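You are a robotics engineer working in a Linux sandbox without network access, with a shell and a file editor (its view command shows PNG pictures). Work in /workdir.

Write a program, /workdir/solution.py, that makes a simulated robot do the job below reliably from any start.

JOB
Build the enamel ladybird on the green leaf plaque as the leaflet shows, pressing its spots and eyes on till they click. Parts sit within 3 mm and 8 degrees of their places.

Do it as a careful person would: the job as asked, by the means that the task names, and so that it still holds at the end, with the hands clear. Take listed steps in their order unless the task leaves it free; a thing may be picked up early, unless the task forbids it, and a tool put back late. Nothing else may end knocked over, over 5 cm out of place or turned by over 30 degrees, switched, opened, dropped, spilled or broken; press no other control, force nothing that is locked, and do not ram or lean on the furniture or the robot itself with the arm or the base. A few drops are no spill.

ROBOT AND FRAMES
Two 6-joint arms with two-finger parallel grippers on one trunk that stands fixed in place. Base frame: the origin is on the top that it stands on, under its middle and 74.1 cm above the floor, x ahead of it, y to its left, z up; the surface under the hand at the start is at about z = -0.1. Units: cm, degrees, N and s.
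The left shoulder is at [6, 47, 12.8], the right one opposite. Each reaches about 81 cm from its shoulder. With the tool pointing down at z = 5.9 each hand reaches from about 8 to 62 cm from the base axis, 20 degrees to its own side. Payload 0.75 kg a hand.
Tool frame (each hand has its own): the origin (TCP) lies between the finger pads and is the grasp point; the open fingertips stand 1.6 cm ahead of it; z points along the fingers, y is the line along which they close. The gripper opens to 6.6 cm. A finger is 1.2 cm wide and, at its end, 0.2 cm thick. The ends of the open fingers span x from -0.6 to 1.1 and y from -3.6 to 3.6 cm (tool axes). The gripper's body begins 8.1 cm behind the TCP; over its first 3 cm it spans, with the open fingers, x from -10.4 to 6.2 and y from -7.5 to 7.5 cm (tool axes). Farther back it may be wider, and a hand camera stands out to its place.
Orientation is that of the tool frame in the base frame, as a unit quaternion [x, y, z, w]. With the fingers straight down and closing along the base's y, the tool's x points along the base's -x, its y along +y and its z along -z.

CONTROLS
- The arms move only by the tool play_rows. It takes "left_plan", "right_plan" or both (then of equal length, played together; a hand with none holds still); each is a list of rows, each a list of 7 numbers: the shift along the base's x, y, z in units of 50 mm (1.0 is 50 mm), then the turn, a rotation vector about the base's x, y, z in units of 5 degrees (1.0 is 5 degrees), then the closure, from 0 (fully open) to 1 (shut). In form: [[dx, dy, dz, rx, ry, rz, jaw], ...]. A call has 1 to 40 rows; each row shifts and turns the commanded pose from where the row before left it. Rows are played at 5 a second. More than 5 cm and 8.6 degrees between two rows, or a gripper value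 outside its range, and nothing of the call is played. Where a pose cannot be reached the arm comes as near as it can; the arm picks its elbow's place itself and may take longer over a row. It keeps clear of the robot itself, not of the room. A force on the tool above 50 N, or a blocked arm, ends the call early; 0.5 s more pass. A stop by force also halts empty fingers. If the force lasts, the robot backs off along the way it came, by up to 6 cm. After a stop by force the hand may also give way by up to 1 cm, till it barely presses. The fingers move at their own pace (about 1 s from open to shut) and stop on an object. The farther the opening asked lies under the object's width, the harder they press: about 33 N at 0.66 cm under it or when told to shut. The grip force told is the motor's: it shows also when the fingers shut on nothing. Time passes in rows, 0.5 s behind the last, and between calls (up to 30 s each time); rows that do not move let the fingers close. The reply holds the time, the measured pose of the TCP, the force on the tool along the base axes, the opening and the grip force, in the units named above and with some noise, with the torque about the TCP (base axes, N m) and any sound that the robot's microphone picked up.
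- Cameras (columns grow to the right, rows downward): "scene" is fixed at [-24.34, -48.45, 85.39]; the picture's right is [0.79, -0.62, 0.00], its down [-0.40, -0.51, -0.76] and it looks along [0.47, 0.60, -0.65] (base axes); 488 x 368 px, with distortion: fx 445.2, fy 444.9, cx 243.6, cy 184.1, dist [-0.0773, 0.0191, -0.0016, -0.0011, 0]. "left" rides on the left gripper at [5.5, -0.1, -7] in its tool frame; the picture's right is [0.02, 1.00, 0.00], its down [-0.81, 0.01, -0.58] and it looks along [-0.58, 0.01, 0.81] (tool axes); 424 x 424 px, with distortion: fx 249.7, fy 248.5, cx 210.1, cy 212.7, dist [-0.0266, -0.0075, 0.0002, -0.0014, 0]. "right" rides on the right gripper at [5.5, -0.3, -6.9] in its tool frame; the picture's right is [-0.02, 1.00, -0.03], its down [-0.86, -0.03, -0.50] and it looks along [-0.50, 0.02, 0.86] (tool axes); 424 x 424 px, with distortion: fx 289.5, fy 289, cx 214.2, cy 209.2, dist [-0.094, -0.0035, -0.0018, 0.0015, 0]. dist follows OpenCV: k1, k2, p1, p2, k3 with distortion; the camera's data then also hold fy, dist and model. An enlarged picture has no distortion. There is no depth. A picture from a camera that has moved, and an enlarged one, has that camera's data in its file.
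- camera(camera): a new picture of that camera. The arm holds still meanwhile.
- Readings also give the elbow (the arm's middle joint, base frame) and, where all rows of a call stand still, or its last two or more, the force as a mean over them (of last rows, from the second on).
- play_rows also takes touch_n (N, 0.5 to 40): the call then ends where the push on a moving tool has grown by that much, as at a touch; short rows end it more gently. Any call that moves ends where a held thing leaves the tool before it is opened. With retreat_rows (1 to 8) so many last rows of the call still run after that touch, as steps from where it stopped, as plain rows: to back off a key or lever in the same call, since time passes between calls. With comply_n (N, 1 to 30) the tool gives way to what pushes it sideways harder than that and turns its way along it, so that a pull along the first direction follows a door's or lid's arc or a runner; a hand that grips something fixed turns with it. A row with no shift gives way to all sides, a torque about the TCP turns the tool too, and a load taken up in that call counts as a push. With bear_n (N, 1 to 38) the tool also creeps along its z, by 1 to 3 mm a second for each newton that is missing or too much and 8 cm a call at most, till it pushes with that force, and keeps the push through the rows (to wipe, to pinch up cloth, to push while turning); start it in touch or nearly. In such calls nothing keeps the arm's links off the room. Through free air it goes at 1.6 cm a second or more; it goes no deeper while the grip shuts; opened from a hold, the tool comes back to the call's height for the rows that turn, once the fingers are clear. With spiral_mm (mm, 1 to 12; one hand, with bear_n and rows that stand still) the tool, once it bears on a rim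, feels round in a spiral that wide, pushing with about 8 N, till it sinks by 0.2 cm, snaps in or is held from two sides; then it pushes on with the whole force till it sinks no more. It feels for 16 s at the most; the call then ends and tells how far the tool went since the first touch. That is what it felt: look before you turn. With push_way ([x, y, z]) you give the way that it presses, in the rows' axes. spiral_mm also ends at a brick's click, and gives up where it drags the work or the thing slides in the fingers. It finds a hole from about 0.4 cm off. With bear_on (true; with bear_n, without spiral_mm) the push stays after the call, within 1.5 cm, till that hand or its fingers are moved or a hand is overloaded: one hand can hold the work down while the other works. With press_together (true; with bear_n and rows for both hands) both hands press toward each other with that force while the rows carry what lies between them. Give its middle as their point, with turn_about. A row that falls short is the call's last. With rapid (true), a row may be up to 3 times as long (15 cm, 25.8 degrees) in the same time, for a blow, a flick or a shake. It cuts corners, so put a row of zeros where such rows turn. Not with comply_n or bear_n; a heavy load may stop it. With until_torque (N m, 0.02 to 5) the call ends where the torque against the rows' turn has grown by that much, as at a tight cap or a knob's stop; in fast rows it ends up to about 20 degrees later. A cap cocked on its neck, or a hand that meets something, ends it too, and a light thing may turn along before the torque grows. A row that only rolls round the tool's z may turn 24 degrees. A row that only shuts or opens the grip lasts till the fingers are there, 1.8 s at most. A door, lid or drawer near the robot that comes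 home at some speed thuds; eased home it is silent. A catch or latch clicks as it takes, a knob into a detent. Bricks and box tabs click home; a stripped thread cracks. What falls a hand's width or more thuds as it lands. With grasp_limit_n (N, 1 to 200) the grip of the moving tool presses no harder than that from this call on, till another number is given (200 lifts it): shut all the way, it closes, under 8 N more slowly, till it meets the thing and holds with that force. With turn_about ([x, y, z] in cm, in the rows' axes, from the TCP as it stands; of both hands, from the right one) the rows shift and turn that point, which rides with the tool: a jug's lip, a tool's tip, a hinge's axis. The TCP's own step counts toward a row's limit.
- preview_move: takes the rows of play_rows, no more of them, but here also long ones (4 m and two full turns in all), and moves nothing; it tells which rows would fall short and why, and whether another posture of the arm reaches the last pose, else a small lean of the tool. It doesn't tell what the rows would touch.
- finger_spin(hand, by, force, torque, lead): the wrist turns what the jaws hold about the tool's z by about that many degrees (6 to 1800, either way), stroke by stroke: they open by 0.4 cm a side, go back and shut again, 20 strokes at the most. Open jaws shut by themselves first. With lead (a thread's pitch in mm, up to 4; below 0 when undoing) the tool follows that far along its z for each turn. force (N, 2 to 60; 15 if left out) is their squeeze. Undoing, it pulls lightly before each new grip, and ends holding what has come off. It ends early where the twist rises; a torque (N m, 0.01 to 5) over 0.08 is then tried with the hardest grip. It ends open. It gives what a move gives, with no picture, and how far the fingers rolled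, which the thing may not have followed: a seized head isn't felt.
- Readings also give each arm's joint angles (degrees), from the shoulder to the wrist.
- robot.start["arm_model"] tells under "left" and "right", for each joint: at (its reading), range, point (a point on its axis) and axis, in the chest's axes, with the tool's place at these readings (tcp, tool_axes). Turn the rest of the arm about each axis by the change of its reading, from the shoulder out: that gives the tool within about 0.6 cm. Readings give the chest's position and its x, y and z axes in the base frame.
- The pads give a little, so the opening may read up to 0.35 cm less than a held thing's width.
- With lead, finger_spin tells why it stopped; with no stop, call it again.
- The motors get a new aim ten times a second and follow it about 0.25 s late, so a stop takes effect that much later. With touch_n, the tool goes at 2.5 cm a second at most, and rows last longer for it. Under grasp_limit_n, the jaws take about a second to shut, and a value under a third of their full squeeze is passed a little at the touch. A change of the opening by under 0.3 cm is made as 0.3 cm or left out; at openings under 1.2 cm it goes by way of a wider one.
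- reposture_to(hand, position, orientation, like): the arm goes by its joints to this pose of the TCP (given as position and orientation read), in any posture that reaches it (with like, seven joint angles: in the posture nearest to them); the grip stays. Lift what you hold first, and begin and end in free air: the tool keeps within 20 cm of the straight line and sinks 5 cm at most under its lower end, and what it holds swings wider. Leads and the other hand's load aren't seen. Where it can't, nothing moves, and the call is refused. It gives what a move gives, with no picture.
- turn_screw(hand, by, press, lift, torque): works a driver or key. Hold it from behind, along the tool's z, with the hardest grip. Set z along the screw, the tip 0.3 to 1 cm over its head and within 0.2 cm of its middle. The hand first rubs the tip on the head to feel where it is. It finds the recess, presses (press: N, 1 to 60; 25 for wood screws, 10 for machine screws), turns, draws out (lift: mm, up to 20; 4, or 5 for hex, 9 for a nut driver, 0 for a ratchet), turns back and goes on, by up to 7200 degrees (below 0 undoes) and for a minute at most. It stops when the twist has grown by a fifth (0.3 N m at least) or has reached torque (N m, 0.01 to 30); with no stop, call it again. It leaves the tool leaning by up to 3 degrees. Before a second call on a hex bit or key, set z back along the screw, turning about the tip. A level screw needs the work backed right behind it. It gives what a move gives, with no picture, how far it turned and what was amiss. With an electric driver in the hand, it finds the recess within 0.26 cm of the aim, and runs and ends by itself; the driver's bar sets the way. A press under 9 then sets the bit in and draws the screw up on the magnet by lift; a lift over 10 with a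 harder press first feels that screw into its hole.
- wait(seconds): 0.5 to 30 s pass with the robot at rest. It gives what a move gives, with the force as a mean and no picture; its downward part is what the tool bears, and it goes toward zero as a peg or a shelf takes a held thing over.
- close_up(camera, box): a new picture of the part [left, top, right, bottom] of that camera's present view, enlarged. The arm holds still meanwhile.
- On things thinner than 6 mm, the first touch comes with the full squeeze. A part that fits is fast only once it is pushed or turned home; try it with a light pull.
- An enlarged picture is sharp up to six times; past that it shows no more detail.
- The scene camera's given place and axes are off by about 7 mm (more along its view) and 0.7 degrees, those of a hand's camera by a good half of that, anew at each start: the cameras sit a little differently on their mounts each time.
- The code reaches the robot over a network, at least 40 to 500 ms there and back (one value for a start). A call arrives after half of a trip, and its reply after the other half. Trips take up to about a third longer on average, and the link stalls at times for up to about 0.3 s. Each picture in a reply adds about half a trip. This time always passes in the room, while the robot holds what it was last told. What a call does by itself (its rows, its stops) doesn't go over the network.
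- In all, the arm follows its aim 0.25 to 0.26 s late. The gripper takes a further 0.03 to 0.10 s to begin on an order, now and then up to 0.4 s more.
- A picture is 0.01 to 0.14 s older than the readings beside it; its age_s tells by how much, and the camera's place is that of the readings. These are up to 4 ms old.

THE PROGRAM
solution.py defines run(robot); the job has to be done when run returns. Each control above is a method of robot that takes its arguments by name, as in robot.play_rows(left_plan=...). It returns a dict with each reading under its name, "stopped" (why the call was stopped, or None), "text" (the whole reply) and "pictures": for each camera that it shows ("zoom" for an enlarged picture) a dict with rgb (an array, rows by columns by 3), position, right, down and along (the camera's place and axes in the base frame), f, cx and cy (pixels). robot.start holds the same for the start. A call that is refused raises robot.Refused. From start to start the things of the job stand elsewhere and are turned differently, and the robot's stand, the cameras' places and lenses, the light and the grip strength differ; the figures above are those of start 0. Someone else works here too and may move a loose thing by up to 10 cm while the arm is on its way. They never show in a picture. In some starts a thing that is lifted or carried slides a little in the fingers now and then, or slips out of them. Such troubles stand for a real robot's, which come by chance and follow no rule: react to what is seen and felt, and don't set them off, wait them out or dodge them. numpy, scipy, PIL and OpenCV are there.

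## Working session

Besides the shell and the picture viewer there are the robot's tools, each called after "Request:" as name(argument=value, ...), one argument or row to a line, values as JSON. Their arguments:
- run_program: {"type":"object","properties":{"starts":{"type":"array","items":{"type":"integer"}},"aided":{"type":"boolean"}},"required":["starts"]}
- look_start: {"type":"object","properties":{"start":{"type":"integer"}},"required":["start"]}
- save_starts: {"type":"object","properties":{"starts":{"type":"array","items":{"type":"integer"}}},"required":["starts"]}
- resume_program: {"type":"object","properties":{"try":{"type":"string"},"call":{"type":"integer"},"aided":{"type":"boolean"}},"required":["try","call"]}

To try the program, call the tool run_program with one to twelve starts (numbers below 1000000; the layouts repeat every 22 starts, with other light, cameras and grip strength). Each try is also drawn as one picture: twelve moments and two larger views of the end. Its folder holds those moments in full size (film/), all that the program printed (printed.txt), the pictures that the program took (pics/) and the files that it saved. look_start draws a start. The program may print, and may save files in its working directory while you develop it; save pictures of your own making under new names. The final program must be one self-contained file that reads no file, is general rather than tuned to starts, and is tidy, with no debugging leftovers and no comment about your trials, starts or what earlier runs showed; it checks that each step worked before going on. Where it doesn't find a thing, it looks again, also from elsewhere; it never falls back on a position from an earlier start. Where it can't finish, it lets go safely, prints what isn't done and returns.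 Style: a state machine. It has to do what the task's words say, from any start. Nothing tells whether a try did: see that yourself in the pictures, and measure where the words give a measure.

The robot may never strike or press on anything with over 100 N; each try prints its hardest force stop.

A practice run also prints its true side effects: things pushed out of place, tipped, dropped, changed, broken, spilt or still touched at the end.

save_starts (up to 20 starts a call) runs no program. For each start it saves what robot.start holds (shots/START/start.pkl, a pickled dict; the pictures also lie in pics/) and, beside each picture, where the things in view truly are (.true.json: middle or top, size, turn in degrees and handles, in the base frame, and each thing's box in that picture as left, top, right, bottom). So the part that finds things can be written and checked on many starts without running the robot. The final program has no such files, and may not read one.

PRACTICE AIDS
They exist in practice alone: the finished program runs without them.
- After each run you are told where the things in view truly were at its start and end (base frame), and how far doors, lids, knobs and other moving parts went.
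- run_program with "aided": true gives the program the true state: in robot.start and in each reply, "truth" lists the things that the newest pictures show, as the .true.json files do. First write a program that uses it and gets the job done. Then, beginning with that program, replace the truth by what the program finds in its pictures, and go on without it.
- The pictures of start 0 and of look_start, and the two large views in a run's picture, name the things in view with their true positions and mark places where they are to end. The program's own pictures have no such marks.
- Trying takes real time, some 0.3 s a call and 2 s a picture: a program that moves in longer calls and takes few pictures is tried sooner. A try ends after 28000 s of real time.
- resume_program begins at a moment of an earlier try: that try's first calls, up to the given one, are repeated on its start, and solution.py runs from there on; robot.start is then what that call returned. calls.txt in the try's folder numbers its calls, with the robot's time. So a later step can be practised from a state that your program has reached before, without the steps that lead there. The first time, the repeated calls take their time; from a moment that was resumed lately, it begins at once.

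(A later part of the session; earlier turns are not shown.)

```bash
cd /workdir && cat src/40_arm.py
```

```text
# ---------------------------------------------------------------- the arms
# Hand frame: origin between the fingertips' ends, z toward the wrist, camera on the -x side.

TOOL_TO_HAND = pose((0.23, 0, 1.9), np.diag([-1.0, 1.0, -1.0]))
HAND_TO_TOOL = inv(TOOL_TO_HAND)
REAL_JOINTS = [0, 1, 3, 4, 5, 6]
FRICTION = np.array([0.32, 0.6, 0.36, 0.2, 0.2, 0.45])      # lead of a joint's aim before it moves
STIFFNESS = np.array([43, 265, 227, 78, 37, 10.4]) * 1.745   # N cm per degree
FULL_OPENING, FULL_STRETCH = 6.63, 58.5
SETTLED = np.array([0.012, 0.012, 0.02, 0.1, 0.1, 0.1])
GRIPPER = np.array([point for block in (
    ((-2.7, 2.7), (-4, 4), (6.5,)),                             # the fingers' roots
    ((-3.2, 0, 3.4), np.linspace(-7.6, 7.6, 7), (8.3, 12.3)),   # their rail
    ((-6.7,), (-1, 1), (8, 10)),                                # the camera
    ((5.5, 8, 10.8), (-2.5, 2.5), (11.5, 16.5)),                # the bracket opposite
    ((-4, 4), (-4, 4), (17, 24)),                               # the wrist
) for point in itertools.product(*block)])


def gap(now, target):
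    """Shift and rotation vector from one pose to another, in base axes."""
    return np.r_[target[:3, 3] - now[:3, 3], rotvec(target[:3, :3] @ now[:3, :3].T)]


def moved(t, by):
    """A pose shifted, and turned about its own origin, in base axes."""
    return pose(t[:3, 3] + by[:3], rot(by[3:]) @ t[:3, :3])


def raised(t, height):
    return pose((0, 0, height)) @ t


def finger(inner, side, length):
    """The end of a finger, without the edges where it is cut off."""
    solid = Solid(np.vstack([level(box(-0.467 - 0.282 * z, 0.467 + 0.153 * z, side * (inner + 0.015 * z),
                                       side * (inner + 0.167 + 0.247 * z)), z) for z in (0, length)]))
    real = solid.points[solid.ends][..., 2].min(1) < length
    solid.ends, solid.faces, solid.sharp = solid.ends[real], solid.faces[real], solid.sharp[real]
    return solid


def finger_solids(opening):
    return [finger(opening / 2 + 0.06, side, 8.0) for side in (1, -1)]


def finger_points(opening):
    """Points on the fingers' corners, for keeping them off things."""
    return np.array([(x, side * (opening / 2 + y), z) for z in (0, 0.35, 0.7, 1.4, 2.2, 3, 5)
                     for x in (-0.467 - 0.282 * z, 0, 0.467 + 0.153 * z)
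                     for y in (0.06, 0.23 + 0.247 * z) for side in (1, -1)])


class Chain:
    """One arm's kinematics, from joint angles to the hand frame and back."""

    def __init__(self, start, side):
        model = start["arm_model"][side]
        chest = pose(np.subtract(start[side + "_position"], model["tcp"]))
        self.zero, self.range, points, axes = (np.array(model[key], float)[REAL_JOINTS]
                                               for key in ("at", "range", "point", "axis"))
        self.points, self.axes = apply(chest, points), axes / norm(axes)[:, None]
        turn = Rotation.from_matrix(np.transpose(model["tool_axes"])).as_matrix()
        self.hand = chest @ pose(model["tcp"], turn) @ TOOL_TO_HAND
        self.shoulder = self.points[1]
        self.wrist = apply(inv(self.hand), self.points[4])

    def jacobian(self, joints):
        """The hand's pose, and its shift and turn per degree of each joint."""
        t, points, axes = np.eye(4), [], []
        for point, axis, angle in zip(self.points, self.axes, joints - self.zero):
            points.append(t[:3, :3] @ point + t[:3, 3])
            axes.append(t[:3, :3] @ axis)
            turn = rot(axis * angle)
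            t = t @ pose(point - turn @ point, turn)
        t = t @ self.hand
        return t, np.vstack([np.radians(np.cross(axes, t[:3, 3] - points)).T, np.transpose(axes)])

    def forward(self, joints):
        return self.jacobian(joints)[0]

    def inverse(self, target, joints, weights=(1, 1, 1, 0.3, 0.3, 0.3), hold=0.0):
        """Joint angles near the given ones that come closest to the target."""
        first, weights = joints, np.array(weights, float)
        for _ in range(30):
            hand, jacobian = self.jacobian(joints)
            rows = jacobian * weights[:, None]
            step = np.linalg.solve(rows.T @ rows + (hold + 1e-5) * np.eye(6),
                                   rows.T @ (gap(hand, target) * weights) + hold * (first - joints))
            joints = joints + step * min(1, 20 / (abs(step).max() + 1e-9))
            joints[:5] = np.clip(joints[:5], *self.range[:5].T)
            if abs(step).max() < 0.01:
                break
        return joints

    def bearing(self, point):
        return np.degrees(np.arctan2(*(point - self.shoulder)[1::-1]))

    def stretch(self, hand):
        return norm(apply(hand, self.wrist) - self.shoulder)

    def _polar(self, joints):
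        """The hand's bearing, reach, height, yaw (with whole turns) and lean."""
        hand = self.forward(joints)
        turned = yaw_of(self.hand) + (joints - self.zero)[[0, 5]] @ np.sign(self.axes[[0, 5], 2])
        lean = rotvec(rot((0, 0, -yaw_of(hand))) @ hand[:3, :3])
        return np.r_[self.bearing(hand[:3, 3]), norm(hand[:2, 3] - self.shoulder[:2]), hand[2, 3],
                     turned + wrap(yaw_of(hand) - turned), lean]

    def route(self, begin, end, drawn_in=0.0):
        """Joint angles along a way round the shoulder that keeps a held part level.

        With drawn_in the hand first comes that share of the way to an easy reach.
        """
        stops = [self._polar(begin), self._polar(end)]
        if drawn_in:
            stops[1:1] = [stop + drawn_in * (28 - stop[1]) * np.eye(7)[1] for stop in stops]
        route = [begin]
        for a, b in zip(stops, stops[1:]):
            count = int(max(abs(b - a) / [2.5, 2, 2, 5, 3, 3, 3])) + 1
            for bearing, reach, z, yaw, *lean in np.linspace(a, b, count + 1)[1:]:
                place = rot((0, 0, bearing)) @ [reach, 0, z] + self.shoulder * [1, 1, 0]
                hand = flat(*place, yaw) @ pose(turn=lean)
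                excess = max(self.stretch(hand) - FULL_STRETCH - 0.5, 0)
                hand[:3, 3] -= rot((0, 0, bearing)) @ [1.1 * excess, 0, 0]
                route.append(self.inverse(hand, route[-1]))
        return route

    def solve(self, target):
        """Elbow-up joint angles for a pose, or None if it is not comfortably in reach."""
        wrist = apply(target, self.wrist)
        if self.stretch(target) > FULL_STRETCH:
            return None
        joints = np.array([0.0, 5.0, 100.0, 0.0, 75.0, 0.0])
        joints[0] = self.zero[0] + self.axes[0, 2] * (self.bearing(wrist) - self.bearing(self.points[4]))
        hand, jacobian = self.jacobian(joints)
        joints[5] = np.sign(jacobian[5, 5]) * yaw_of(target @ inv(hand))
        joints = self.inverse(target, joints)
        joints[5] = wrap(joints[5])
        inside = (joints > self.range[:, 0] + 9).all() and (joints < self.range[:, 1] - 9).all()
        if inside and joints[4] > 15 and abs(gap(self.forward(joints), target)).max() < 0.05:
            return joints
        return None


class Arm:
    """An arm with its camera. Poses are true ones, as far as it has been calibrated."""

    def __init__(self, robot, side):
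        self.robot, self.side = robot, side
        self.chain = Chain(robot.start, side)
        self.offsets = np.zeros(6)      # true joint angles minus read ones
        self.lead = np.zeros(6)         # the joints' aims minus their angles, within friction
        self.excess = np.zeros(6)       # and beyond it, as gathered in fine moves
        self.jaw = self.load = 0.0
        self.clicked = False
        self.read(robot.start)
        self.told_mount = inv(self.hand) @ Picture(robot.start["pictures"][side]).told
        self.mount = self.told_mount

    def read(self, reply):
        told = pose(reply[self.side + "_position"],
                    Rotation.from_quat(reply[self.side + "_orientation"]).as_matrix())
        rounded = np.array(reply[self.side + "_joint angles"], float)[REAL_JOINTS]
        self.angles = self.chain.inverse(told @ TOOL_TO_HAND, rounded, (100, 100, 100, 25, 25, 25), 900)
        self.opening = reply[self.side + "_gripper_width"]
        self.force = np.array(reply[self.side + "_force"], float)
        self.listen(reply)

    def listen(self, reply):
        self.clicked |= bool(re.search("heard:.*(snap|click)", reply["text"]))

    @property
    def holding(self):
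        return self.jaw == 1 and self.opening > 0.15

    @property
    def joints(self):
        return self.angles + self.offsets

    @property
    def hand(self):
        return self.chain.forward(self.joints)

    @property
    def camera(self):
        return self.hand @ self.mount

    def play(self, steps, **options):
        """Plays rows given as shifts (cm) and turns (degrees) of the tool."""
        rows = []
        for step in np.asarray(steps, float):
            count = int(max(norm(step[:3]) / 4, norm(step[3:]) / 7)) + 1
            rows += [(step / count / 5).tolist() + [self.jaw]] * count
        for first in range(0, len(rows), 40):
            reply = self.robot.play_rows(**{self.side + "_plan": rows[first:first + 40]}, **options)
            self.read(reply)
            if reply["stopped"]:
                self.lead, self.excess, self.load = np.zeros(6), np.zeros(6), 0.0
                return False
        return True

    def play_aims(self, aims, **options):
        """Moves the joints' aims through these angles, the first being the present ones."""
        tools = [self.chain.forward(aim) @ HAND_TO_TOOL for aim in aims]
        return self.play([gap(a, b) for a, b in zip(tools, tools[1:])], **options)

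    def reaches(self, target, above):
        """Asks the robot, where the arm has to fold up tightly, whether it can come down on a pose."""
        if self.chain.stretch(target) > 28:
            return True
        route = self.chain.route(self.joints, self.chain.solve(above))
        aims = route[:-1:4] + [route[-1], self.chain.solve(target)]
        tools = [raised(self.chain.forward(joints - self.offsets), -0.4 * (joints is aims[-1])) @ HAND_TO_TOOL
                 for joints in aims]
        rows = [(gap(a, b) / 5).tolist() + [self.jaw] for a, b in zip(tools, tools[1:])]
        reply = self.robot.preview_move(**{self.side + "_plan": rows})
        return not re.search(rf"fall short: [^(]*\b{len(rows)}\b", reply["text"])

    def open_to(self, opening, **options):
        self.jaw = float(np.clip(1 - opening / FULL_OPENING, 0, 1))
        for _ in range(6):
            before = self.opening
            self.play(np.zeros((2, 6)), **options)
            if abs(self.opening - before) < 0.1 or abs(self.opening - opening) < 0.1:
                break

    def has_lost(self):
        """Whether the fingers, given time to shut, hold nothing."""
        self.open_to(0)
        return not self.holding

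    def follow(self, path, turn=True):
        """Leads the hand through nearby poses, a row each, aiming ahead for the friction.

        Rows that turn are less exact than those that only shift, so fine moves do not turn.
        """
        joints, lead = self.joints, self.lead
        steps = []
        for target in path:
            hand, jacobian = self.chain.jacobian(joints)
            wanted, back = gap(hand, target), np.linalg.inv(jacobian)
            step, went = np.zeros(6), np.zeros(6)
            for _ in range(150):
                miss = (wanted - jacobian @ went) * [1, 1, 1, turn, turn, turn]
                step += 0.6 * (miss - np.clip(miss, -SETTLED, SETTLED))
                ahead = lead + back @ step
                went = ahead - np.clip(ahead, -FRICTION, FRICTION)
            joints, lead = joints + went, ahead - went
            steps.append(gap(hand @ HAND_TO_TOOL, moved(hand, step) @ HAND_TO_TOOL) if turn else step)
        if not self.play(steps):
            return False
        ahead = lead + joints - self.joints
        self.lead = np.clip(ahead, -FRICTION, FRICTION)
        self.excess = self.excess + ahead - self.lead
        return True

    def slide(self, target, pace=1.0, turn=True):
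        """A straight move, pace cm a row."""
        hand = self.hand
        way = gap(hand, target)
        count = int(max(norm(way[:3]) / pace, norm(way[3:]) / 4)) + 1
        done = self.follow([moved(hand, way * (k + 1) / count) for k in range(count)], turn)
        self.excess = np.zeros(6)
        return done

    def lift(self, height):
        """Straight up, slowly at first."""
        self.ease()
        hand = self.hand
        self.slide(raised(hand, min(height, 0.8)), 0.12, turn=False)
        return self.slide(raised(hand, height), 0.8, turn=False)

    def lower(self, point, goal, gate, within=0.06):
        """Brings a point of the hand frame straight down on the goal, and tells how far above it ended.

        It passes the height gate only when it is centred, and gives up where something bears it.
        """
        waited, stalled, self.excess = 0, 0, np.zeros(6)
        for _ in range(60):
            miss = goal - apply(self.hand, point)
            height = -miss[2]
            if height < 0.05 or stalled > 6:
                break
            if height > gate and not stalled:
                self.excess = np.zeros(6)
            step = min(np.clip(0.4 * (height - gate), 0.08, 0.4), height)
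            if gate - 0.05 < height < gate + 0.2 and norm(miss[:2]) > within and waited < 6:
                step, waited = 0, waited + 1
            sideways = miss[:2] * (0.3 if stalled > 1 and height < gate else 1)
            if not self.follow([moved(self.hand, np.r_[sideways, -step, 0, 0, 0])], turn=False):
                break
            sunk = height + goal[2] - apply(self.hand, point)[2]
            stalled = 0 if sunk > 0.03 else stalled + (step > 0)
        return apply(self.hand, point)[2] - goal[2]

    def set_down(self, height):
        """Lowers the hand by about this height, or till something bears it; tells how much was left."""
        z, stalled, self.excess = self.hand[2, 3] - height, 0, np.zeros(6)
        while height > 0.05 and stalled < 5 and self.follow([raised(self.hand, -np.clip(height / 2, 0.1, 0.4))], False):
            stalled += self.hand[2, 3] - z > height - 0.03
            height = self.hand[2, 3] - z
        self.ease()
        return height

    def ease(self):
        """Stops pushing on what has held the hand back."""
        back = -(self.chain.jacobian(self.joints)[1] @ self.excess) * [1, 1, 1, 0, 0, 0]
        self.excess = np.zeros(6)
        if norm(back) > 0.15:
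            self.play([back / 3] * 3)

    def wiggle(self, point, angle):
        """Turns the hand to and fro about the upright through one of its points, still bearing down."""
        joints, pivot = self.joints, pose(apply(self.hand, point))
        tools = [pivot @ flat(0, 0, 0, angle * np.sin(phase)) @ inv(pivot) @ self.hand @ HAND_TO_TOOL
                 for phase in np.linspace(0, 2 * np.pi, 17)]
        if self.play([gap(a, b) for a, b in zip(tools, tools[1:])]):
            self.excess = self.excess + joints - self.joints

    def push(self, force):
        """Bears down with this force (N), by aiming each joint as far ahead as it has to give."""
        give = -np.degrees(self.chain.jacobian(self.joints)[1][2]) / STIFFNESS
        ramp = np.r_[np.linspace(self.load, force, int(abs(force - self.load) / 2) + 2), force, force]
        self.load = force
        return self.play_aims([self.angles + give * load for load in ramp])

    def swing(self, route):
        """Plays a route of joint angles through free air."""
        leads = [self.lead]
        for step in np.diff(route, axis=0):
            leads.append(np.clip(leads[-1] + step, -FRICTION, FRICTION))
        aims = [joints - self.offsets + lead for joints, lead in zip(route, leads)]
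        self.lead = leads[-1]
        return self.play_aims(aims + aims[-1:])

    def look(self, points=None, margin=1.15):
        """A picture of the whole view, or enlarged around these points."""
        low, high = np.zeros(2), np.full(2, 424.0)
        if points is not None:
            data = self.robot.start["pictures"][self.side]
            seen = apply(inv(self.camera), points)
            xy = np.clip(seen[:, :2] / np.maximum(seen[:, 2:], 1), -1.1, 1.1)
            r2 = (xy ** 2).sum(1, keepdims=True)
            xy *= 1 + data["dist"][0] * r2 + data["dist"][1] * r2 ** 2
            pixels = np.clip(xy * data["f"] + [data["cx"], data["cy"]], low, high)
            side = np.clip(np.ptp(pixels, axis=0).max() * margin, high[0] / 5.5, high[0])
            low = np.clip((pixels.max(0) + pixels.min(0) - side) / 2, 0, high - side)
            high = low + side
        reply = self.robot.close_up(camera=self.side, box=[float(v) for v in (*low, *high)])
        self.listen(reply)
        picture = Picture(reply["pictures"]["zoom"])
        self.angles = self.chain.inverse(picture.told @ inv(self.told_mount), self.angles)
        picture.side, picture.camera = self.side, self.camera
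        picture.angles, picture.opening = self.angles, self.opening
        picture.fingers = (finger_solids(self.opening), inv(self.mount), 0.12)
        return picture
```

```bash
cd /workdir && cat src/50_calibration.py src/65_boards.py; cat dev/build.sh dev/trace.py dev/tw_drop.py dev/stat.py dev/lib.py; ls dev runs | head -120
```

```text
# ---------------------------------------------------------------- calibration on the plaque

def on_plane(picture, pixels, z):
    """Where the rays through these pixels meet the level z."""
    rays = picture.ray(pixels) @ picture.camera[:3, :3].T
    eye = picture.camera[:3, 3]
    return eye + rays * (z - eye[2]) / np.minimum(rays[..., 2:], -0.05)


def sight(solids, picture, placed, spread, screens=(), slack=0.0, blur=0.12):
    """Fits all six freedoms of the solids' pose in one picture."""
    fit = Fit(solids, [picture], lambda x: [placed @ pose(x[:3], x[3:])], spread, [screens], slack, blur)
    fit.placed = fit.place(fit.x)[0]
    return fit


def sight_fingers(pictures, mount):
    """Fits the hand's pose before its camera to pictures of the fingers at several openings."""
    def place(x):
        return [inv(mount) @ pose(x[:3], x[3:6]) @ np.diag([1.0, side, 1, 1])
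                @ pose((0, picture.opening / 2 + 0.06 + x[6], 0)) for picture in pictures for side in (1, -1)]

    tips = [finger(pictures[0].opening / 2 + 0.06, side, 3.0) for side in (1, -1)]
    mount = inv(sight(tips, pictures[0], inv(mount), (0.6, 0.6, 0.6, 0.01, 0.01, 0.01), (), 1.3, 0.25).placed)
    fit = Fit([finger(0, 1, 3.0)], [picture for picture in pictures for _ in range(2)], place,
              (1, 1, 1, 0.3, 0.3, 0.3, 0.1), blur=0.2)
    fit.placed = inv(mount) @ pose(fit.x[:3], fit.x[3:6])
    fit.information = inv(inv(fit.information)[:6, :6] + np.diag([0.01] * 3 + [3] * 3) ** 2)
    return fit


def plaque_guesses(picture, table):
    """Poses of the green ovals of about the leaf's size, along the oval or along what is on it."""
    colour = cv2.GaussianBlur(picture.rgb, (0, 0), 1.0) + 12.0
    red, green, blue = np.moveaxis(colour / np.median(colour / colour[..., 1:2], (0, 1)), 2, 0)
    greenness = np.log(green / red) * (green > blue)
    for least in (0.3, 0.15, 0.45):
        mask = cv2.morphologyEx((greenness > least).astype(np.uint8), cv2.MORPH_OPEN, np.ones((5, 5)))
        for contour in cv2.findContours(mask, cv2.RETR_EXTERNAL, cv2.CHAIN_APPROX_SIMPLE)[0]:
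            outline = on_plane(picture, cv2.convexHull(contour)[:, 0], table + LEAF_TOP)[:, :2]
            m = cv2.moments(outline.astype(np.float32))
            if not 280 < m["m00"] < 700:
                continue
            inside = cv2.fillConvexPoly(np.zeros_like(mask), cv2.convexHull(contour), 1)
            warm = cv2.morphologyEx(inside * (greenness < 0.05) * (red > 1.15 * blue), cv2.MORPH_OPEN, np.ones((7, 7)))
            if warm.sum() < 50:
                continue
            body = on_plane(picture, np.argwhere(warm)[:, ::-1], table + BODY_TOP)[:, :2]
            for spread in (np.cov(body.T), [[m["mu20"], m["mu11"]], [m["mu11"], m["mu02"]]]):
                axis = np.linalg.eigh(spread)[1][:, 1]
                for half in (0, 180):
                    yield flat(m["m10"] / m["m00"], m["m01"] / m["m00"], table,
                               np.degrees(np.arctan2(axis[1], axis[0])) + half)


def search_plaque(picture, solids, table, size):
    """The best fit of the plaque, with what is built on it, anywhere in the picture; or None."""
    best = None
    for guess in plaque_guesses(picture, table):
        fit = sight(solids, picture, inv(picture.camera) @ guess @ scaling(size),
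                    (2, 2, 3, 4, 4, 8), [picture.fingers], 1.5, 0.8)
        fit = sight(solids, picture, fit.placed, (2, 2, 3, 4, 4, 8), [picture.fingers], 0, 0.4)
        if fit.support > (best.support if best else 0.55) and fit.count > 100:
            best = fit
    return best


class Calibration:
    """Joint offsets and camera mounts of both arms, with the table's height and the kit's size.

    They are solved from sightings of the plaque and of each hand's own fingers.
    """

    ARM_SPREAD = [0.7, 1, 1, 3, 3, 3, 0.6, 0.6, 0.6, 0.4, 0.4, 0.4]

    def __init__(self, arms):
        self.arms, self.fingers, self.plaques = arms, [], []
        self.expected = np.r_[np.zeros(25), 1.0, 0, 0, 0]
        self.spread = np.r_[self.ARM_SPREAD * 2, 0.8, 0.05, 30, 30, 90]
        self.x = self.expected.copy()

    table = property(lambda self: self.x[24])
    size = property(lambda self: self.x[25])
    plaque = property(lambda self: flat(*self.x[26:28], self.table, self.x[28]))

    @property
    def agreeing(self):
        """How many sightings of the plaque bear the solution out."""
        return ((self._misses(self.x)[len(self.fingers):] ** 2).sum(1) < 150).sum()

    def _own(self, x, arm):
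        own = x[12 * self.arms.index(arm):][:12]
        return own[:6], arm.told_mount @ pose(own[6:9], own[9:])

    def begin(self, plaque):
        """Starts afresh with the plaque about here."""
        self.plaques = []
        self.expected[26:] = *plaque[:2, 3], yaw_of(plaque)
        self.x = self.expected.copy()

    def add_fingers(self, arm, fit):
        self._add(self.fingers, lambda x: self._own(x, arm)[1] @ fit.placed, fit)

    def add_plaque(self, arm, picture, fit):
        seen = scaling(1 / norm(fit.placed[:3, 0])) @ fit.placed

        def error(x):
            offsets, mount = self._own(x, arm)
            plaque = flat(x[26], x[27], x[24], x[28]) @ scaling(x[25])
            return inv(plaque) @ arm.chain.forward(picture.angles + offsets) @ mount @ scaling(x[25]) @ seen

        self._add(self.plaques, error, fit)

    def _add(self, sightings, error, fit):
        floor = np.diag([0.015] * 3 + [0.03] * 3) ** 2
        sightings.append((error, np.linalg.cholesky(inv(inv(fit.information) + floor)).T))
        for tolerance in (1e4, 60, 25):
            misses = self._misses(self.x)
            rows = np.stack([(self._misses(self.x + step) - misses).ravel()
                             for step in np.eye(len(self.x)) * 1e-4], -1) / 1e-4
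            weights = np.repeat(1 / (1 + (misses ** 2).sum(1) / tolerance), 6)
            prior = self.spread ** -2
            self.x = self.x - np.linalg.solve((rows.T * weights) @ rows + np.diag(prior),
                                              (rows.T * weights) @ misses.ravel() + prior * (self.x - self.expected))
        for arm in self.arms:
            arm.offsets, arm.mount = self._own(self.x, arm)

    def _misses(self, x):
        return np.array([root @ gap(np.eye(4), error(x)) for error, root in self.fingers + self.plaques])


def viewpoint(arm, target, distance, turn):
    """The hand's pose, turned so, from which the camera has the target clear of the fingers."""
    camera = pose(turn=turn) @ arm.mount
    return pose(target - apply(camera, rot((19, 0, 0)) @ [0, 0, distance]), turn)


def varied_postures(arm, target, count):
    """Postures with a view of the target that differ as much as they can."""
    chance, postures = np.random.default_rng(0), []
    for _ in range(3000):
        turn = rot([*chance.uniform(-32, 32, 2), 0]) @ rot((0, 0, chance.uniform(-180, 180)))
        hand = viewpoint(arm, target, chance.uniform(20, 42), turn)
        sightline = (hand @ arm.mount)[:3, 3] - target
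        if hand[2, 3] > target[2] + 12 and sightline[2] > 0.72 * norm(sightline) \
                and apply(hand, GRIPPER)[:, 0].max() < target[0] + 14 and tilt_of(hand) < 36:
            joints = arm.chain.solve(hand)
            if joints is not None and abs(joints[3]) < 50:
                postures.append(joints)
                if len(postures) == 70:
                    break
    chosen = [arm.joints]
    for _ in range(min(count, len(postures))):
        chosen.append(max(postures, key=lambda joints: norm((joints - chosen) * [2, 2, 1.5, 1, 1, 0.4]).min()))
    return sorted(chosen[1:], key=lambda joints: joints[5])


def standing_points(pictures, z):
    """Printed marks well above the table, located from pairs of pictures."""
    sift = cv2.SIFT_create(contrastThreshold=0.02)
    marks = []
    for picture in pictures:
        keys, codes = sift.detectAndCompute(cv2.cvtColor(picture.rgb, cv2.COLOR_RGB2GRAY), None)
        if len(keys):
            rays = picture.ray([key.pt for key in keys]) @ picture.camera[:3, :3].T
            marks.append((picture.camera[:3, 3], rays / norm(rays)[:, None], codes))
    points = [np.empty((0, 3))]
    for (eye, rays, codes), (other, other_rays, other_codes) in itertools.combinations(marks, 2):
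        pairs = [m for m in cv2.BFMatcher(crossCheck=True).match(codes, other_codes) if m.distance < 220]
        a, b = rays[[m.queryIdx for m in pairs]], other_rays[[m.trainIdx for m in pairs]]
        across = np.cross(a, b)
        sine = norm(across) + 1e-9
        depth = (np.cross(other - eye, b) * across).sum(1) / sine ** 2
        good = (sine > 0.12) & (abs(across @ (other - eye)) < 0.2 * sine) & (depth > 14) & (depth < 70)
        points.append((eye + a * depth[:, None])[good])
    points = np.vstack(points)
    return points[points[:, 2] > z + 4]


def board_edge(pictures, face, mark, way):
    """How far across a board's face goes: to the strongest step in colour just beyond its last mark."""
    across = mark + way * np.arange(-1.5, 7, 0.2)
    grid = apply(face, np.stack(np.broadcast_arrays(0, across, np.arange(1, 14, 0.5)[:, None]), -1))
    steps = np.zeros(len(across) - 4)
    for picture in pictures:
        pixels = picture.project(apply(inv(picture.camera), grid))
        pixels = pixels[picture.shows(pixels).all(1)]
        if len(pixels) > 4:
            tone = cv2.blur(picture.sample(pixels), (3, 1))
            steps += np.median(norm(tone[:, 4:] - tone[:, :-4]) * (tone[:, 4:] < tone[:, :-4]).any(2), 0)
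    return across[2 + steps.argmax()] + 0.5 * way if steps.max() > 10 else mark + 3 * way


def boards(pictures, z):
    """Leaning boards with print on them, such as the leaflet: each as a solid with what is behind it."""
    chance, points, found = np.random.default_rng(0), standing_points(pictures, z), []
    while len(points) > 25:
        best = np.zeros(len(points), bool)
        for a, b, c in points[chance.integers(len(points), size=(600, 3))]:
            normal = np.cross(b - a, c - a)
            if norm(normal) > 10 and abs(normal[2]) < 0.7 * norm(normal):
                on = (abs((points - a) @ normal) < 0.5 * norm(normal)) & (norm(points - a) < 35)
                best = on if on.sum() > best.sum() else best
        if best.sum() < 25:
            break
        middle = points[best].mean(0)
        normal = np.linalg.svd(points[best] - middle, full_matrices=False)[2][2]
        normal *= np.sign(normal[:2] @ middle[:2])
        face = flat(*middle, np.degrees(np.arctan2(normal[1], normal[0])))
        face[:2, 2] = -normal[:2] * normal[2] / norm(normal[:2]) ** 2       # its z runs up the slope
        face = face @ pose((0, 0, z - middle[2]))
        marks = apply(inv(face), points[abs((points - middle) @ normal) < 0.7])
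        across = np.sort(marks[:, 1])
        across = max(np.split(across, np.flatnonzero(np.diff(across) > 10) + 1), key=len)
        sides = board_edge(pictures, face, across[0], -1), board_edge(pictures, face, across[-1], 1)
        top = max(np.percentile(marks[:, 2], 98) + 4, 0.65 * (sides[1] - sides[0]))
        found.append(Solid(apply(face, np.vstack([level(box(0, 2 + (top - height) * norm(face[:2, 2]), *sides), height)
                                                  for height in (0, top)]))))
        points = points[(found[-1].distance(points) > 3) & ~best]
    return found
#!/bin/bash
# build.sh [tweak files...]: traced build
cd /workdir; cat src/*.py dev/trace.py "$@" > solution.py; mkdir -p /tmp/smoke; cd /tmp/smoke; python3 /workdir/solution.py


# ======== development tracing
import pickle,time,sys,os
np.set_printoptions(precision=2,suppress=True,linewidth=200)
LOG=[]; TR=open('trace.txt','w'); T0=time.time(); os.makedirs('ov',exist_ok=True)
def say(*a): print(*a,file=TR,flush=True)
class Spy:
    def __init__(s,r): s.r=r; s.start=r.start; s.Refused=r.Refused; s.last={}; s.n=0
    def __getattr__(s,n):
        def f(**k):
            s.last=getattr(s.r,n)(**k); s.n+=1
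            if s.last.get('stopped'): say('  STOP',s.n,s.last['stopped']); print('STOP',s.n,s.last['stopped'])
            for l in s.last['text'].split('\n'):
                if any(w in l.lower() for w in('sound','click','thud','heard','out of reach')): say('  SOUND',s.n,l)
            return s.last
        return f
_look=Arm.look
def look(arm,*a,**k):
    p=_look(arm,*a,**k); p.n=arm.robot.n+1; b=JOB.bench
    LOG.append(dict(tag=sys._getframe(1).f_code.co_name,state=STATE,n=p.n,cam=arm.side,f=p.f,cx=p.middle[0]+.5,cy=p.middle[1]+.5,position=p.told[:3,3],right=p.told[:3,0],down=p.told[:3,1],along=p.told[:3,2],
        angles=p.angles,camera=p.camera,opening=arm.opening,mount=arm.mount,truth=arm.robot.last.get('truth'),plaque=b.plaque,size=b.size,table=b.table,
        seated=[ALL.index(s) for s in b.seated],seat=ALL.index(JOB.seat) if JOB.todo else None,held=JOB.held,grip=JOB.grip and JOB.grip.pose,loose=[(q.kind.name,q.pose,q.score) for q in b.loose],cast=b.casts.get(arm.side),
        kind=JOB.part and JOB.part.kind.name,pose=JOB.part and JOB.part.pose))
    return p
Arm.look=look
ALL=[s for st in STEPS for s in st]; STATE=''
_init=Fit.__init__
def init(fit,*a,**k):
    _init(fit,*a,**k); fr=sys._getframe(1); names=[]
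    while fr: names.append(fr.f_code.co_name); fr=fr.f_back
    if 'find_parts' in names or 'search_plaque' in names or 'fit_fallen' in names or STATE in('prepare','calibrate'): return
    who=[n for n in names if n not in('sight','fit_part','fit_either_way','<genexpr>','<listcomp>')][0]; p=fit.pictures[0]; T=fit.place(fit.x)[0]
    say(f'  #{p.n} {who} sup {fit.support:.2f}/{fit.count} x',fit.x)
    im=(255*(p.rgb[:,:,::-1]/255.)**.75).astype(np.uint8).copy()
    for u in np.round(p.project(apply(T,outline_samples(fit.solids,T,p,fit.screens[0],5)[0]))).astype(int): im[u[1],u[0]]=(255,255,0)
    cv2.putText(im,f'{p.n} {who} {fit.support:.2f}',(4,14),0,0.5,(0,255,255),1); cv2.imwrite(f'ov/{p.n:04d}{who}.png',im)
Fit.__init__=init
_lower=Arm.lower
def lower(arm,point,goal,gate,*a,**k):
    E=[]; f0=arm.follow
    def fol(*a,**k):
        E.append(apply(arm.hand,point)-goal); return f0(*a,**k)
    arm.follow=fol; H=arm.hand
    try: r=_lower(arm,point,goal,gate,*a,**k)
    finally: del arm.follow
    E.append(apply(arm.hand,point)-goal)
    say(f'  lower gate {gate:.2f}:',' '.join(f'{norm(e[:2])*100:.0f}@{e[2]*100:.0f}' for e in E),'turned',gap(H,arm.hand)[3:],f'stretch {arm.chain.stretch(arm.hand):.0f}')
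    return r
Arm.lower=lower
_push=Arm.push
def push(arm,b):
    H=arm.hand; r=_push(arm,b); say('  push',b,gap(H,arm.hand)[:3],arm.force,arm.opening); return r
_wig=Arm.wiggle
def wig(arm,*a):
    H=arm.hand; _wig(arm,*a); say('  WIGGLE',gap(H,arm.hand))
Arm.wiggle=wig
Arm.push=push
_open=Arm.open_to
def open_to(arm,w,**k):
    H=arm.hand; _open(arm,w,**k)
    if w==0 or STATE=='release': say(f'  jaws {w:.2f} ->',arm.opening,gap(H,arm.hand))
Arm.open_to=open_to
def traced(name):
    f=getattr(Job,name)
    def g(job):
        global STATE; STATE=name; b=job.bench
        say(f'[{job.robot.n}] {time.time()-T0:.0f}s {name}',(ALL.index(job.seat),job.seat.kind.name) if job.todo else '')
        if name in ODD: print(job.robot.n,name,job.todo and ALL.index(job.seat),end='; ')
        r=f(job)
        if name=='calibrate': say(job.calibration.x,(job.calibration._misses(job.calibration.x)**2).sum(1).round(0))
        if name in('survey','relocate','search'): say('  ',len(b.fixed)-6,[f'{p.kind.name} {p.middle[0]:.0f},{p.middle[1]:.0f} {p.score:.2f}' for p in sorted(b.loose,key=lambda p:p.kind.name)])
        if name=='choose' and r==job.pick: say('  ',job.arm.side,job.part.middle,f'yaw {yaw_of(job.grip.on(job.part.pose)):.0f} grip {yaw_of(job.grip.pose):.0f} tilt {tilt_of(job.grip.pose):.0f} at {job.grip.pose[:3,3]} skew {job.grip.skew} open {job.grip.opening:.1f}',None if job.aside is None else job.aside[:2,3])
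        return r
    g.__name__=name; setattr(Job,name,g)
USUAL='prepare find_plaque calibrate survey choose pick lay_aside fit press release check finish report inspect tick_off'.split()
ODD=[n for n,f in vars(Job).items() if callable(f) and n[0]!='_' and n not in USUAL+['run','tried','after_trouble']]
for _n in USUAL+ODD:
    if hasattr(Job,_n): traced(_n)
_ff=fit_fallen
def fit_fallen(suspect,eye,pictures,table,things):
    t=time.time(); r=_ff(suspect,eye,pictures,table,things); T=[(t['centre'],t['tilt']) for t in JOB.robot.last.get('truth') or [] if r.kind.name in t['name'] and norm(t['centre']-r.middle)<3]
    say(f'  #{pictures[0].n} fallen {suspect.score:.2f} {r.score:.2f}',r.middle,f'tilt {tilt_of(r.pose):.0f} truth',T,f'{time.time()-t:.0f}s')
    LOG[-1]['fallen']=dict(kind=r.kind.name,suspect=suspect.pose,eye=eye,ns=[p.n for p in pictures],result=r.pose,score=r.score,truth=T); ims=[]
    for p in pictures:
        im=(255*(p.rgb[:,:,::-1]/255.)**.75).astype(np.uint8).copy(); W=inv(p.camera)@r.placed
        for u in np.round(p.project(apply(W,outline_samples(r.kind.solids,W,p,(),4)[0]))).astype(int): im[u[1],u[0]]=(255,255,0)
        cv2.putText(im,f'{p.n} {r.score:.2f}',(4,14),0,0.5,(0,255,255),1); ims.append(im)
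    cv2.imwrite(f'ov/{pictures[0].n:04d}fallen.png',np.hstack(ims))
    return r
def tweak(job): pass
def run(robot):
    global JOB
    robot=Spy(robot); JOB=Job(robot); tweak(JOB)
    try: JOB.run()
    finally:
        st=dict(robot.start); st['pictures']={k:{a:b for a,b in v.items() if a!='rgb'} for k,v in st['pictures'].items()}
        pickle.dump({'start':st,'log':LOG},open('log.pkl','wb')); print(f'{time.time()-T0:.0f}s real')
def tweak(job):
    seed=int(abs(job.robot.start['left_position'][0])*100+abs(job.robot.start['left_force'][0])*10); rng=np.random.default_rng(seed); done=set(); fit=Job.fit
    if seed%DROP_EVERY: return
    print('DROPS',end=' ')
    def dropping(job):
        if job.seat in done or rng.random()>(.6 if job.seat.kind is LEG else .8): done.add(job.seat); return fit(job)
        done.add(job.seat); b=job.bench; H=b.hover(b.plaque@b.fitting(job.seat,job.grip)[1]@job.grip.pose); G=pose((*rng.uniform(-4,4,2),0))@H
        b.travel(job.arm,G if job.arm.chain.solve(G) is not None and b.room(G)>1 else H); say('DROP'); job.arm.open_to(job.grip.width+1); job.arm.open_to(0)
        return job.slipped
    Job.fit=dropping
import sys,re,glob,numpy as np,collections
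np.set_printoptions(precision=2,suppress=True,linewidth=200)
S=collections.defaultdict(list)
for f in sorted(glob.glob(f'/workdir/runs/{int(sys.argv[1]):03d}_*/trace.txt')):
    kind='';st=f.split('start')[1].split('/')[0]; L=open(f).read().split('\n'); snaps=[]; wig=0; fits=0
    for i,l in enumerate(L):
        m=re.match(r"\[\d+\] \d+s (\w+) \((\d+), '(.*)'",l)
        if m: state=m[1]; kind=m[3].replace('left ','').replace('right ',''); fits+=state=='fit'
        m=re.match(r'  #(\d+) (\w+) sup ([\d.]+)/\d+ x \[(.*)\]',l)
        if m and not (m[2]=='fitted' and 'fitted' in L[i-1] and L[i-1].split()[0]==l.split()[0]): S[m[2],kind].append((float(m[3]),np.array(m[4].split(),float),st+'#'+m[1]))
        if 'heard: snap' in l: snaps.append(L[i+1].split()[1] if 'push' in L[i+1] else '?')
        wig+='WIGGLE' in l
    print(st,'fits',fits,'wiggles',wig,'snaps',' '.join(snaps))
for k,v in sorted(S.items()):
    if len(sys.argv)>2 and not re.search(sys.argv[2],k[0]): continue
    s=np.array([a[0] for a in v]); X=np.array([a[1] for a in v]); o=np.argsort(s)
    print(*k,len(v),'med',np.median(s).round(2),'low',' '.join(f'{s[i]}:{v[i][2]}' for i in o[:2]),'|x|max',abs(X[s>.55]).max(0))
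import glob,sys,pickle,time
sys.path.insert(0,'/workdir/dev')
for _f in sorted(glob.glob('/workdir/src/*.py')):
    exec(compile(open(_f).read(),_f,'exec'))
from montage import montage
np.set_printoptions(precision=3,suppress=True,linewidth=170)
def draw(pic,items,scale=1,text=''):
    im=cv2.resize(pic.rgb[:,:,::-1],None,fx=scale,fy=scale,interpolation=cv2.INTER_CUBIC).copy()
    cols=[(255,0,255),(255,255,0),(0,255,255),(0,0,255)]
    for k,it in enumerate(items):
        solids,placed=it[:2]
        pts,w=outline_samples(solids,placed,pic,it[2] if len(it)>2 else (),spacing=4/scale)
        for u in pic.project(apply(placed,pts)):
            u=np.round((u+.5)*scale-.5).astype(int); im[u[1],u[0]]=cols[k%4]
    if text: cv2.putText(im,text,(4,14),0,0.45,(0,255,255),1)
    return im
def load(run):
    return pickle.load(open(glob.glob(f'/workdir/runs/{run:03d}_*')[0]+'/log.pkl','rb'))
def load(run,start='*'):
    f=glob.glob(f'/workdir/runs/{run:03d}_start{start}')[0]; d=pickle.load(open(f+'/log.pkl','rb')); d['dir']=f
    files=sorted(glob.glob(f+'/pics/*_zoom.png'),key=lambda x:int(x.split('/')[-1].split('_')[0]))
    for r,x in zip([r for r in d['log'] if 'f' in r],files): r['file']=x
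    return d
def plot(series,w=600,h=300,text=''):
    im=np.full((h,w,3),255,np.uint8); A=np.vstack([np.c_[x,y] for x,y in series]); lo,hi=A.min(0),A.max(0)+1e-9
    for (x,y),c in zip(series,[(0,0,0),(0,0,255),(255,0,0),(0,160,0),(200,0,200),(0,160,200)]):
        u=(np.c_[x,y]-lo)/(hi-lo)*[w-20,-(h-30)]+[10,h-10]
        cv2.polylines(im,[u.astype(np.int32)],False,c,1,cv2.LINE_AA)
        for p in u.astype(int): cv2.circle(im,tuple(map(int,p)),2,c,-1)
    cv2.putText(im,f'{text} x {lo[0]:.2f}..{hi[0]:.2f} y {lo[1]:.2f}..{hi[1]:.2f}',(4,14),0,0.45,(0,0,0),1)
    return im
def pics(d,tag,test=lambda r:True,final=True):
    import re
    end=[r for r in d['log'] if r['tag']=='end']; out=[]
    ch={s:Chain(d['start'],s) for s in('left','right')}
    for r in d['log']:
        if 'f' in r and re.search(tag,r['tag']) and test(r):
            p=Picture(r if 'rgb' in r else dict(r,rgb=cv2.imread(r['file'])[:,:,::-1])); p.side=r['cam']; p.n=r.get('n'); p.rec=r; p.angles=r['angles']; p.opening=r['opening']; p.camera=r['camera']; M=r['mount']
            if end and final:
                M=end[0]['mounts'][r['cam']]; p.camera=ch[r['cam']].forward(p.angles+end[0]['offsets'][r['cam']])@M
            p.fingers=(finger_solids(p.opening),inv(M),.12); out.append(p)
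    return out
def truth(d):
    T={}
    for r in [d['start']]+d['log']:
        for t in r.get('truth') or []: T[(t['name'],)+tuple(t['centre'][:2])]=t
    return list(T.values())
class Dummy:
    Refused=RuntimeError
    def preview_move(s,**k): return dict(text='')
    def __init__(s,d):
        s.start=dict(d['start']); s.start['pictures']={k:dict(v,rgb=np.zeros((8,8,3),np.uint8)) for k,v in s.start['pictures'].items()}
ALL=[s for st in STEPS for s in st]
def rebuild(d,n=1e9):
    """Job with its bench as after the survey (and scans up to call n)."""
    job=Job(Dummy(d)); b=job.bench; r=[r for r in d['log'] if r['n']<=n][-1]
    b.table,b.size,b.plaque=r['table'],r['size'],r['plaque']; b.seated=[ALL[i] for i in r['seated']]; job.todo=[s for s in ALL if s not in b.seated]
    for a in b.arms: a.mount=[r for r in d['log'] if r['cam']==a.side][-1]['mount']
    b.fixed+=boards(pics(d,'survey'),b.table)
    K={k.name:k for k in KINDS}
    if 'loose' in r: b.loose=[Part(K[k],w,b.size,s) for k,w,s in r['loose']]; return job
    for p in pics(d,'view',lambda r:r['state']=='survey'):
        mid=on_plane(p,np.array([212.,212]),b.table); b.casts[p.side]=p.rec['cast']
        for q in find_parts(p,KINDS,b.size,b.table,mid,p.rec['cast']):
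            if not b.on_plaque(q) and clearance(b.fixed,q.middle[None])>0 and not any(map(q.clashes,b.loose)): b.loose.append(q)
    return job
dev:
base0.py
base1.py
base2.py
build.sh
cal1.pkl
cal1.py
cal2.py
ed.py
exp_survey.py
fit_finger.py
fit_parts.py
fit_parts2.py
fit_plaque.py
lib.py
montage.py
outl.py
plaque.pkl
ramp.py
ramp2.py
ramp3.py
ramp4.py
rect0.py
rect1.py
shapefit.py
show.py
src_018
stat.py
t1.py
t10.py
t2.pkl
t2.py
t3.py
t4.py
t5.py
t6.py
t7.py
t8.py
t9.py
trace.py
tw.py
tw_drop.py

runs:
003_start14
004_start14
005_start6
006_start6
007_start6
007_start7
007_start9
008_start6
009_start7
010_start1
011_start0
011_start11
011_start15
011_start21
011_start3
011_start4
012_start1
013_start1
014_start0
014_start21
015_start100
015_start101
015_start102
015_start103
015_start104
015_start105
015_start106
015_start107
016_start1
017_start1
018_start107
018_start108
018_start109
018_start110
018_start111
018_start112
018_start113
018_start114
018_start115
018_start116
018_start117
018_start128
019_start115
020_start115
021_start109
021_start113
021_start115
021_start118
021_start119
021_start120
021_start121
021_start122
021_start123
021_start124
021_start125
021_start126
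```

```bash
cd /workdir/runs/021_start120 && grep -n -A3 -E "relocate|find_fallen" trace.txt | cut -c1-330 | head -90; ls ov | grep fallen
```

```text
462:[1138] 1277s relocate (14, 'spot')
463-  #1146 scan sup 0.62/80 x [ 0.06 -0.09 -0.02]
464-   2 ['eye 28,37 1.00', 'eye 47,-22 0.98', 'spot 15,30 0.65', 'spot 33,-0 0.80', 'spot 53,-12 0.86', 'spot 26,-23 0.70', 'spot 16,-0 0.62']
465-[1145] 1285s choose (14, 'spot')
--
518:[1236] 1466s relocate (15, 'spot')
519-  #1242 scan sup 0.31/80 x [-0.29  0.06 -0.  ]
520-   2 ['eye 28,37 1.00', 'eye 47,-22 0.98', 'spot 33,-0 0.80', 'spot 53,-12 0.86', 'spot 16,-0 0.62']
521:[1241] 1470s find_fallen (15, 'spot')
522-  #1246 fallen 0.87 0.80 [ 25.67 -23.46  -0.29] tilt 180 truth [] 0s
523-[1250] 1486s choose (15, 'spot')
524-   left [33.49 -0.4  -0.35] yaw 90 grip 90 tilt 12 at [-0.   -0.05  0.35] skew 0 open 3.3 [13.95 12.  ]
--
642:[1516] 1907s find_fallen (17, 'spot')
643-  #1527 fallen 0.79 0.67 [22.23 -0.   -0.  ] tilt 88 truth [] 0s
644-[1532] 1940s choose (17, 'spot')
645-   right [22.23 -0.   -0.  ] yaw 135 grip -171 tilt 50 at [0.15 0.03 0.37] skew 0 open 3.3 [26.12 -0.  ]
--
648:[1535] 1945s relocate (17, 'spot')
649-   2 ['eye 28,37 1.00', 'eye 47,-22 0.98', 'spot 16,-0 0.62']
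650:[1538] 1949s find_fallen (17, 'spot')
651-  #1548 fallen 0.79 0.61 [22.25 -0.   -0.04] tilt 89 truth [] 0s
652-[1553] 1979s choose (17, 'spot')
653-   left [16.13 -0.45 -0.35] yaw 0 grip 0 tilt 0 at [0.  0.  0.3] skew 0 open 3.3 None
1246fallen.png
1527fallen.png
1548fallen.png
```

```bash
cd /workdir/dev && cat montage.py t10.py ed.py
```

```text
import sys,cv2,numpy as np
def montage(files,out,cols=3,scale=1.0,label=True):
    ims=[]
    for f in files:
        im=cv2.imread(f) if isinstance(f,str) else f
        if scale!=1: im=cv2.resize(im,None,fx=scale,fy=scale,interpolation=cv2.INTER_CUBIC if scale>1 else cv2.INTER_AREA)
        else: im=im.copy()
        if label and isinstance(f,str): cv2.putText(im,f.split('/')[-1][:-4],(4,14),0,0.45,(0,255,255),1)
        ims.append(im)
    h=max(i.shape[0] for i in ims); w=max(i.shape[1] for i in ims)
    rows=(len(ims)+cols-1)//cols
    M=np.zeros((rows*h,cols*w,3),np.uint8)
    for k,i in enumerate(ims):
        r,c=divmod(k,cols); M[r*h:r*h+i.shape[0],c*w:c*w+i.shape[1]]=i
    cv2.imwrite(out,M)
if __name__=='__main__':
    montage(sys.argv[4:],sys.argv[1],int(sys.argv[2]),float(sys.argv[3]))
import glob,re,sys,cv2,numpy as np
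from montage import montage
run,who,lo,hi=int(sys.argv[1]),sys.argv[2],float(sys.argv[3]),float(sys.argv[4]); R=[]
for f in sorted(glob.glob(f'/workdir/runs/{run:03d}_*/trace.txt')):
    S={}
    for m in re.finditer(rf'#(\d+) {who} sup ([\d.]+)',open(f).read()): S.setdefault(int(m[1]),[]).append(float(m[2]))
    R+=[(max(v),min(v),f[:-9],n) for n,v in S.items()]
print(np.histogram([r[0] for r in R],np.arange(0,1.01,.05))[0]); print('limb margins',np.sort([r[0]-r[1] for r in R if r[0]>max(r[1],.6)])[:12].round(2))
ims=[]
for s,_,d,n in sorted(R):
    if lo<=s<hi:
        im=cv2.imread(f'{d}ov/{n:04d}{who}.png'); cv2.putText(im,f'{d[-4:-1]} {s}',(4,50),0,1,(0,255,255),2); ims.append(im)
print(len(ims)); montage(ims[:32],"/workdir/view/m.png",8,0.4)
def sub(f,a,b,n=1):
    p=f if '/' in f else f'/workdir/src/{f}'; s=open(p).read(); assert s.count(a)==n or (n==0 and a in s),(f,a,s.count(a)); open(p,'w').write(s.replace(a,b))
def between(f,a,b,new):
    p=f if '/' in f else f'/workdir/src/{f}'; s=open(p).read(); i=s.index(a); j=s.index(b,i+1) if b else len(s); open(p,'w').write(s[:i]+new+s[j:])
```

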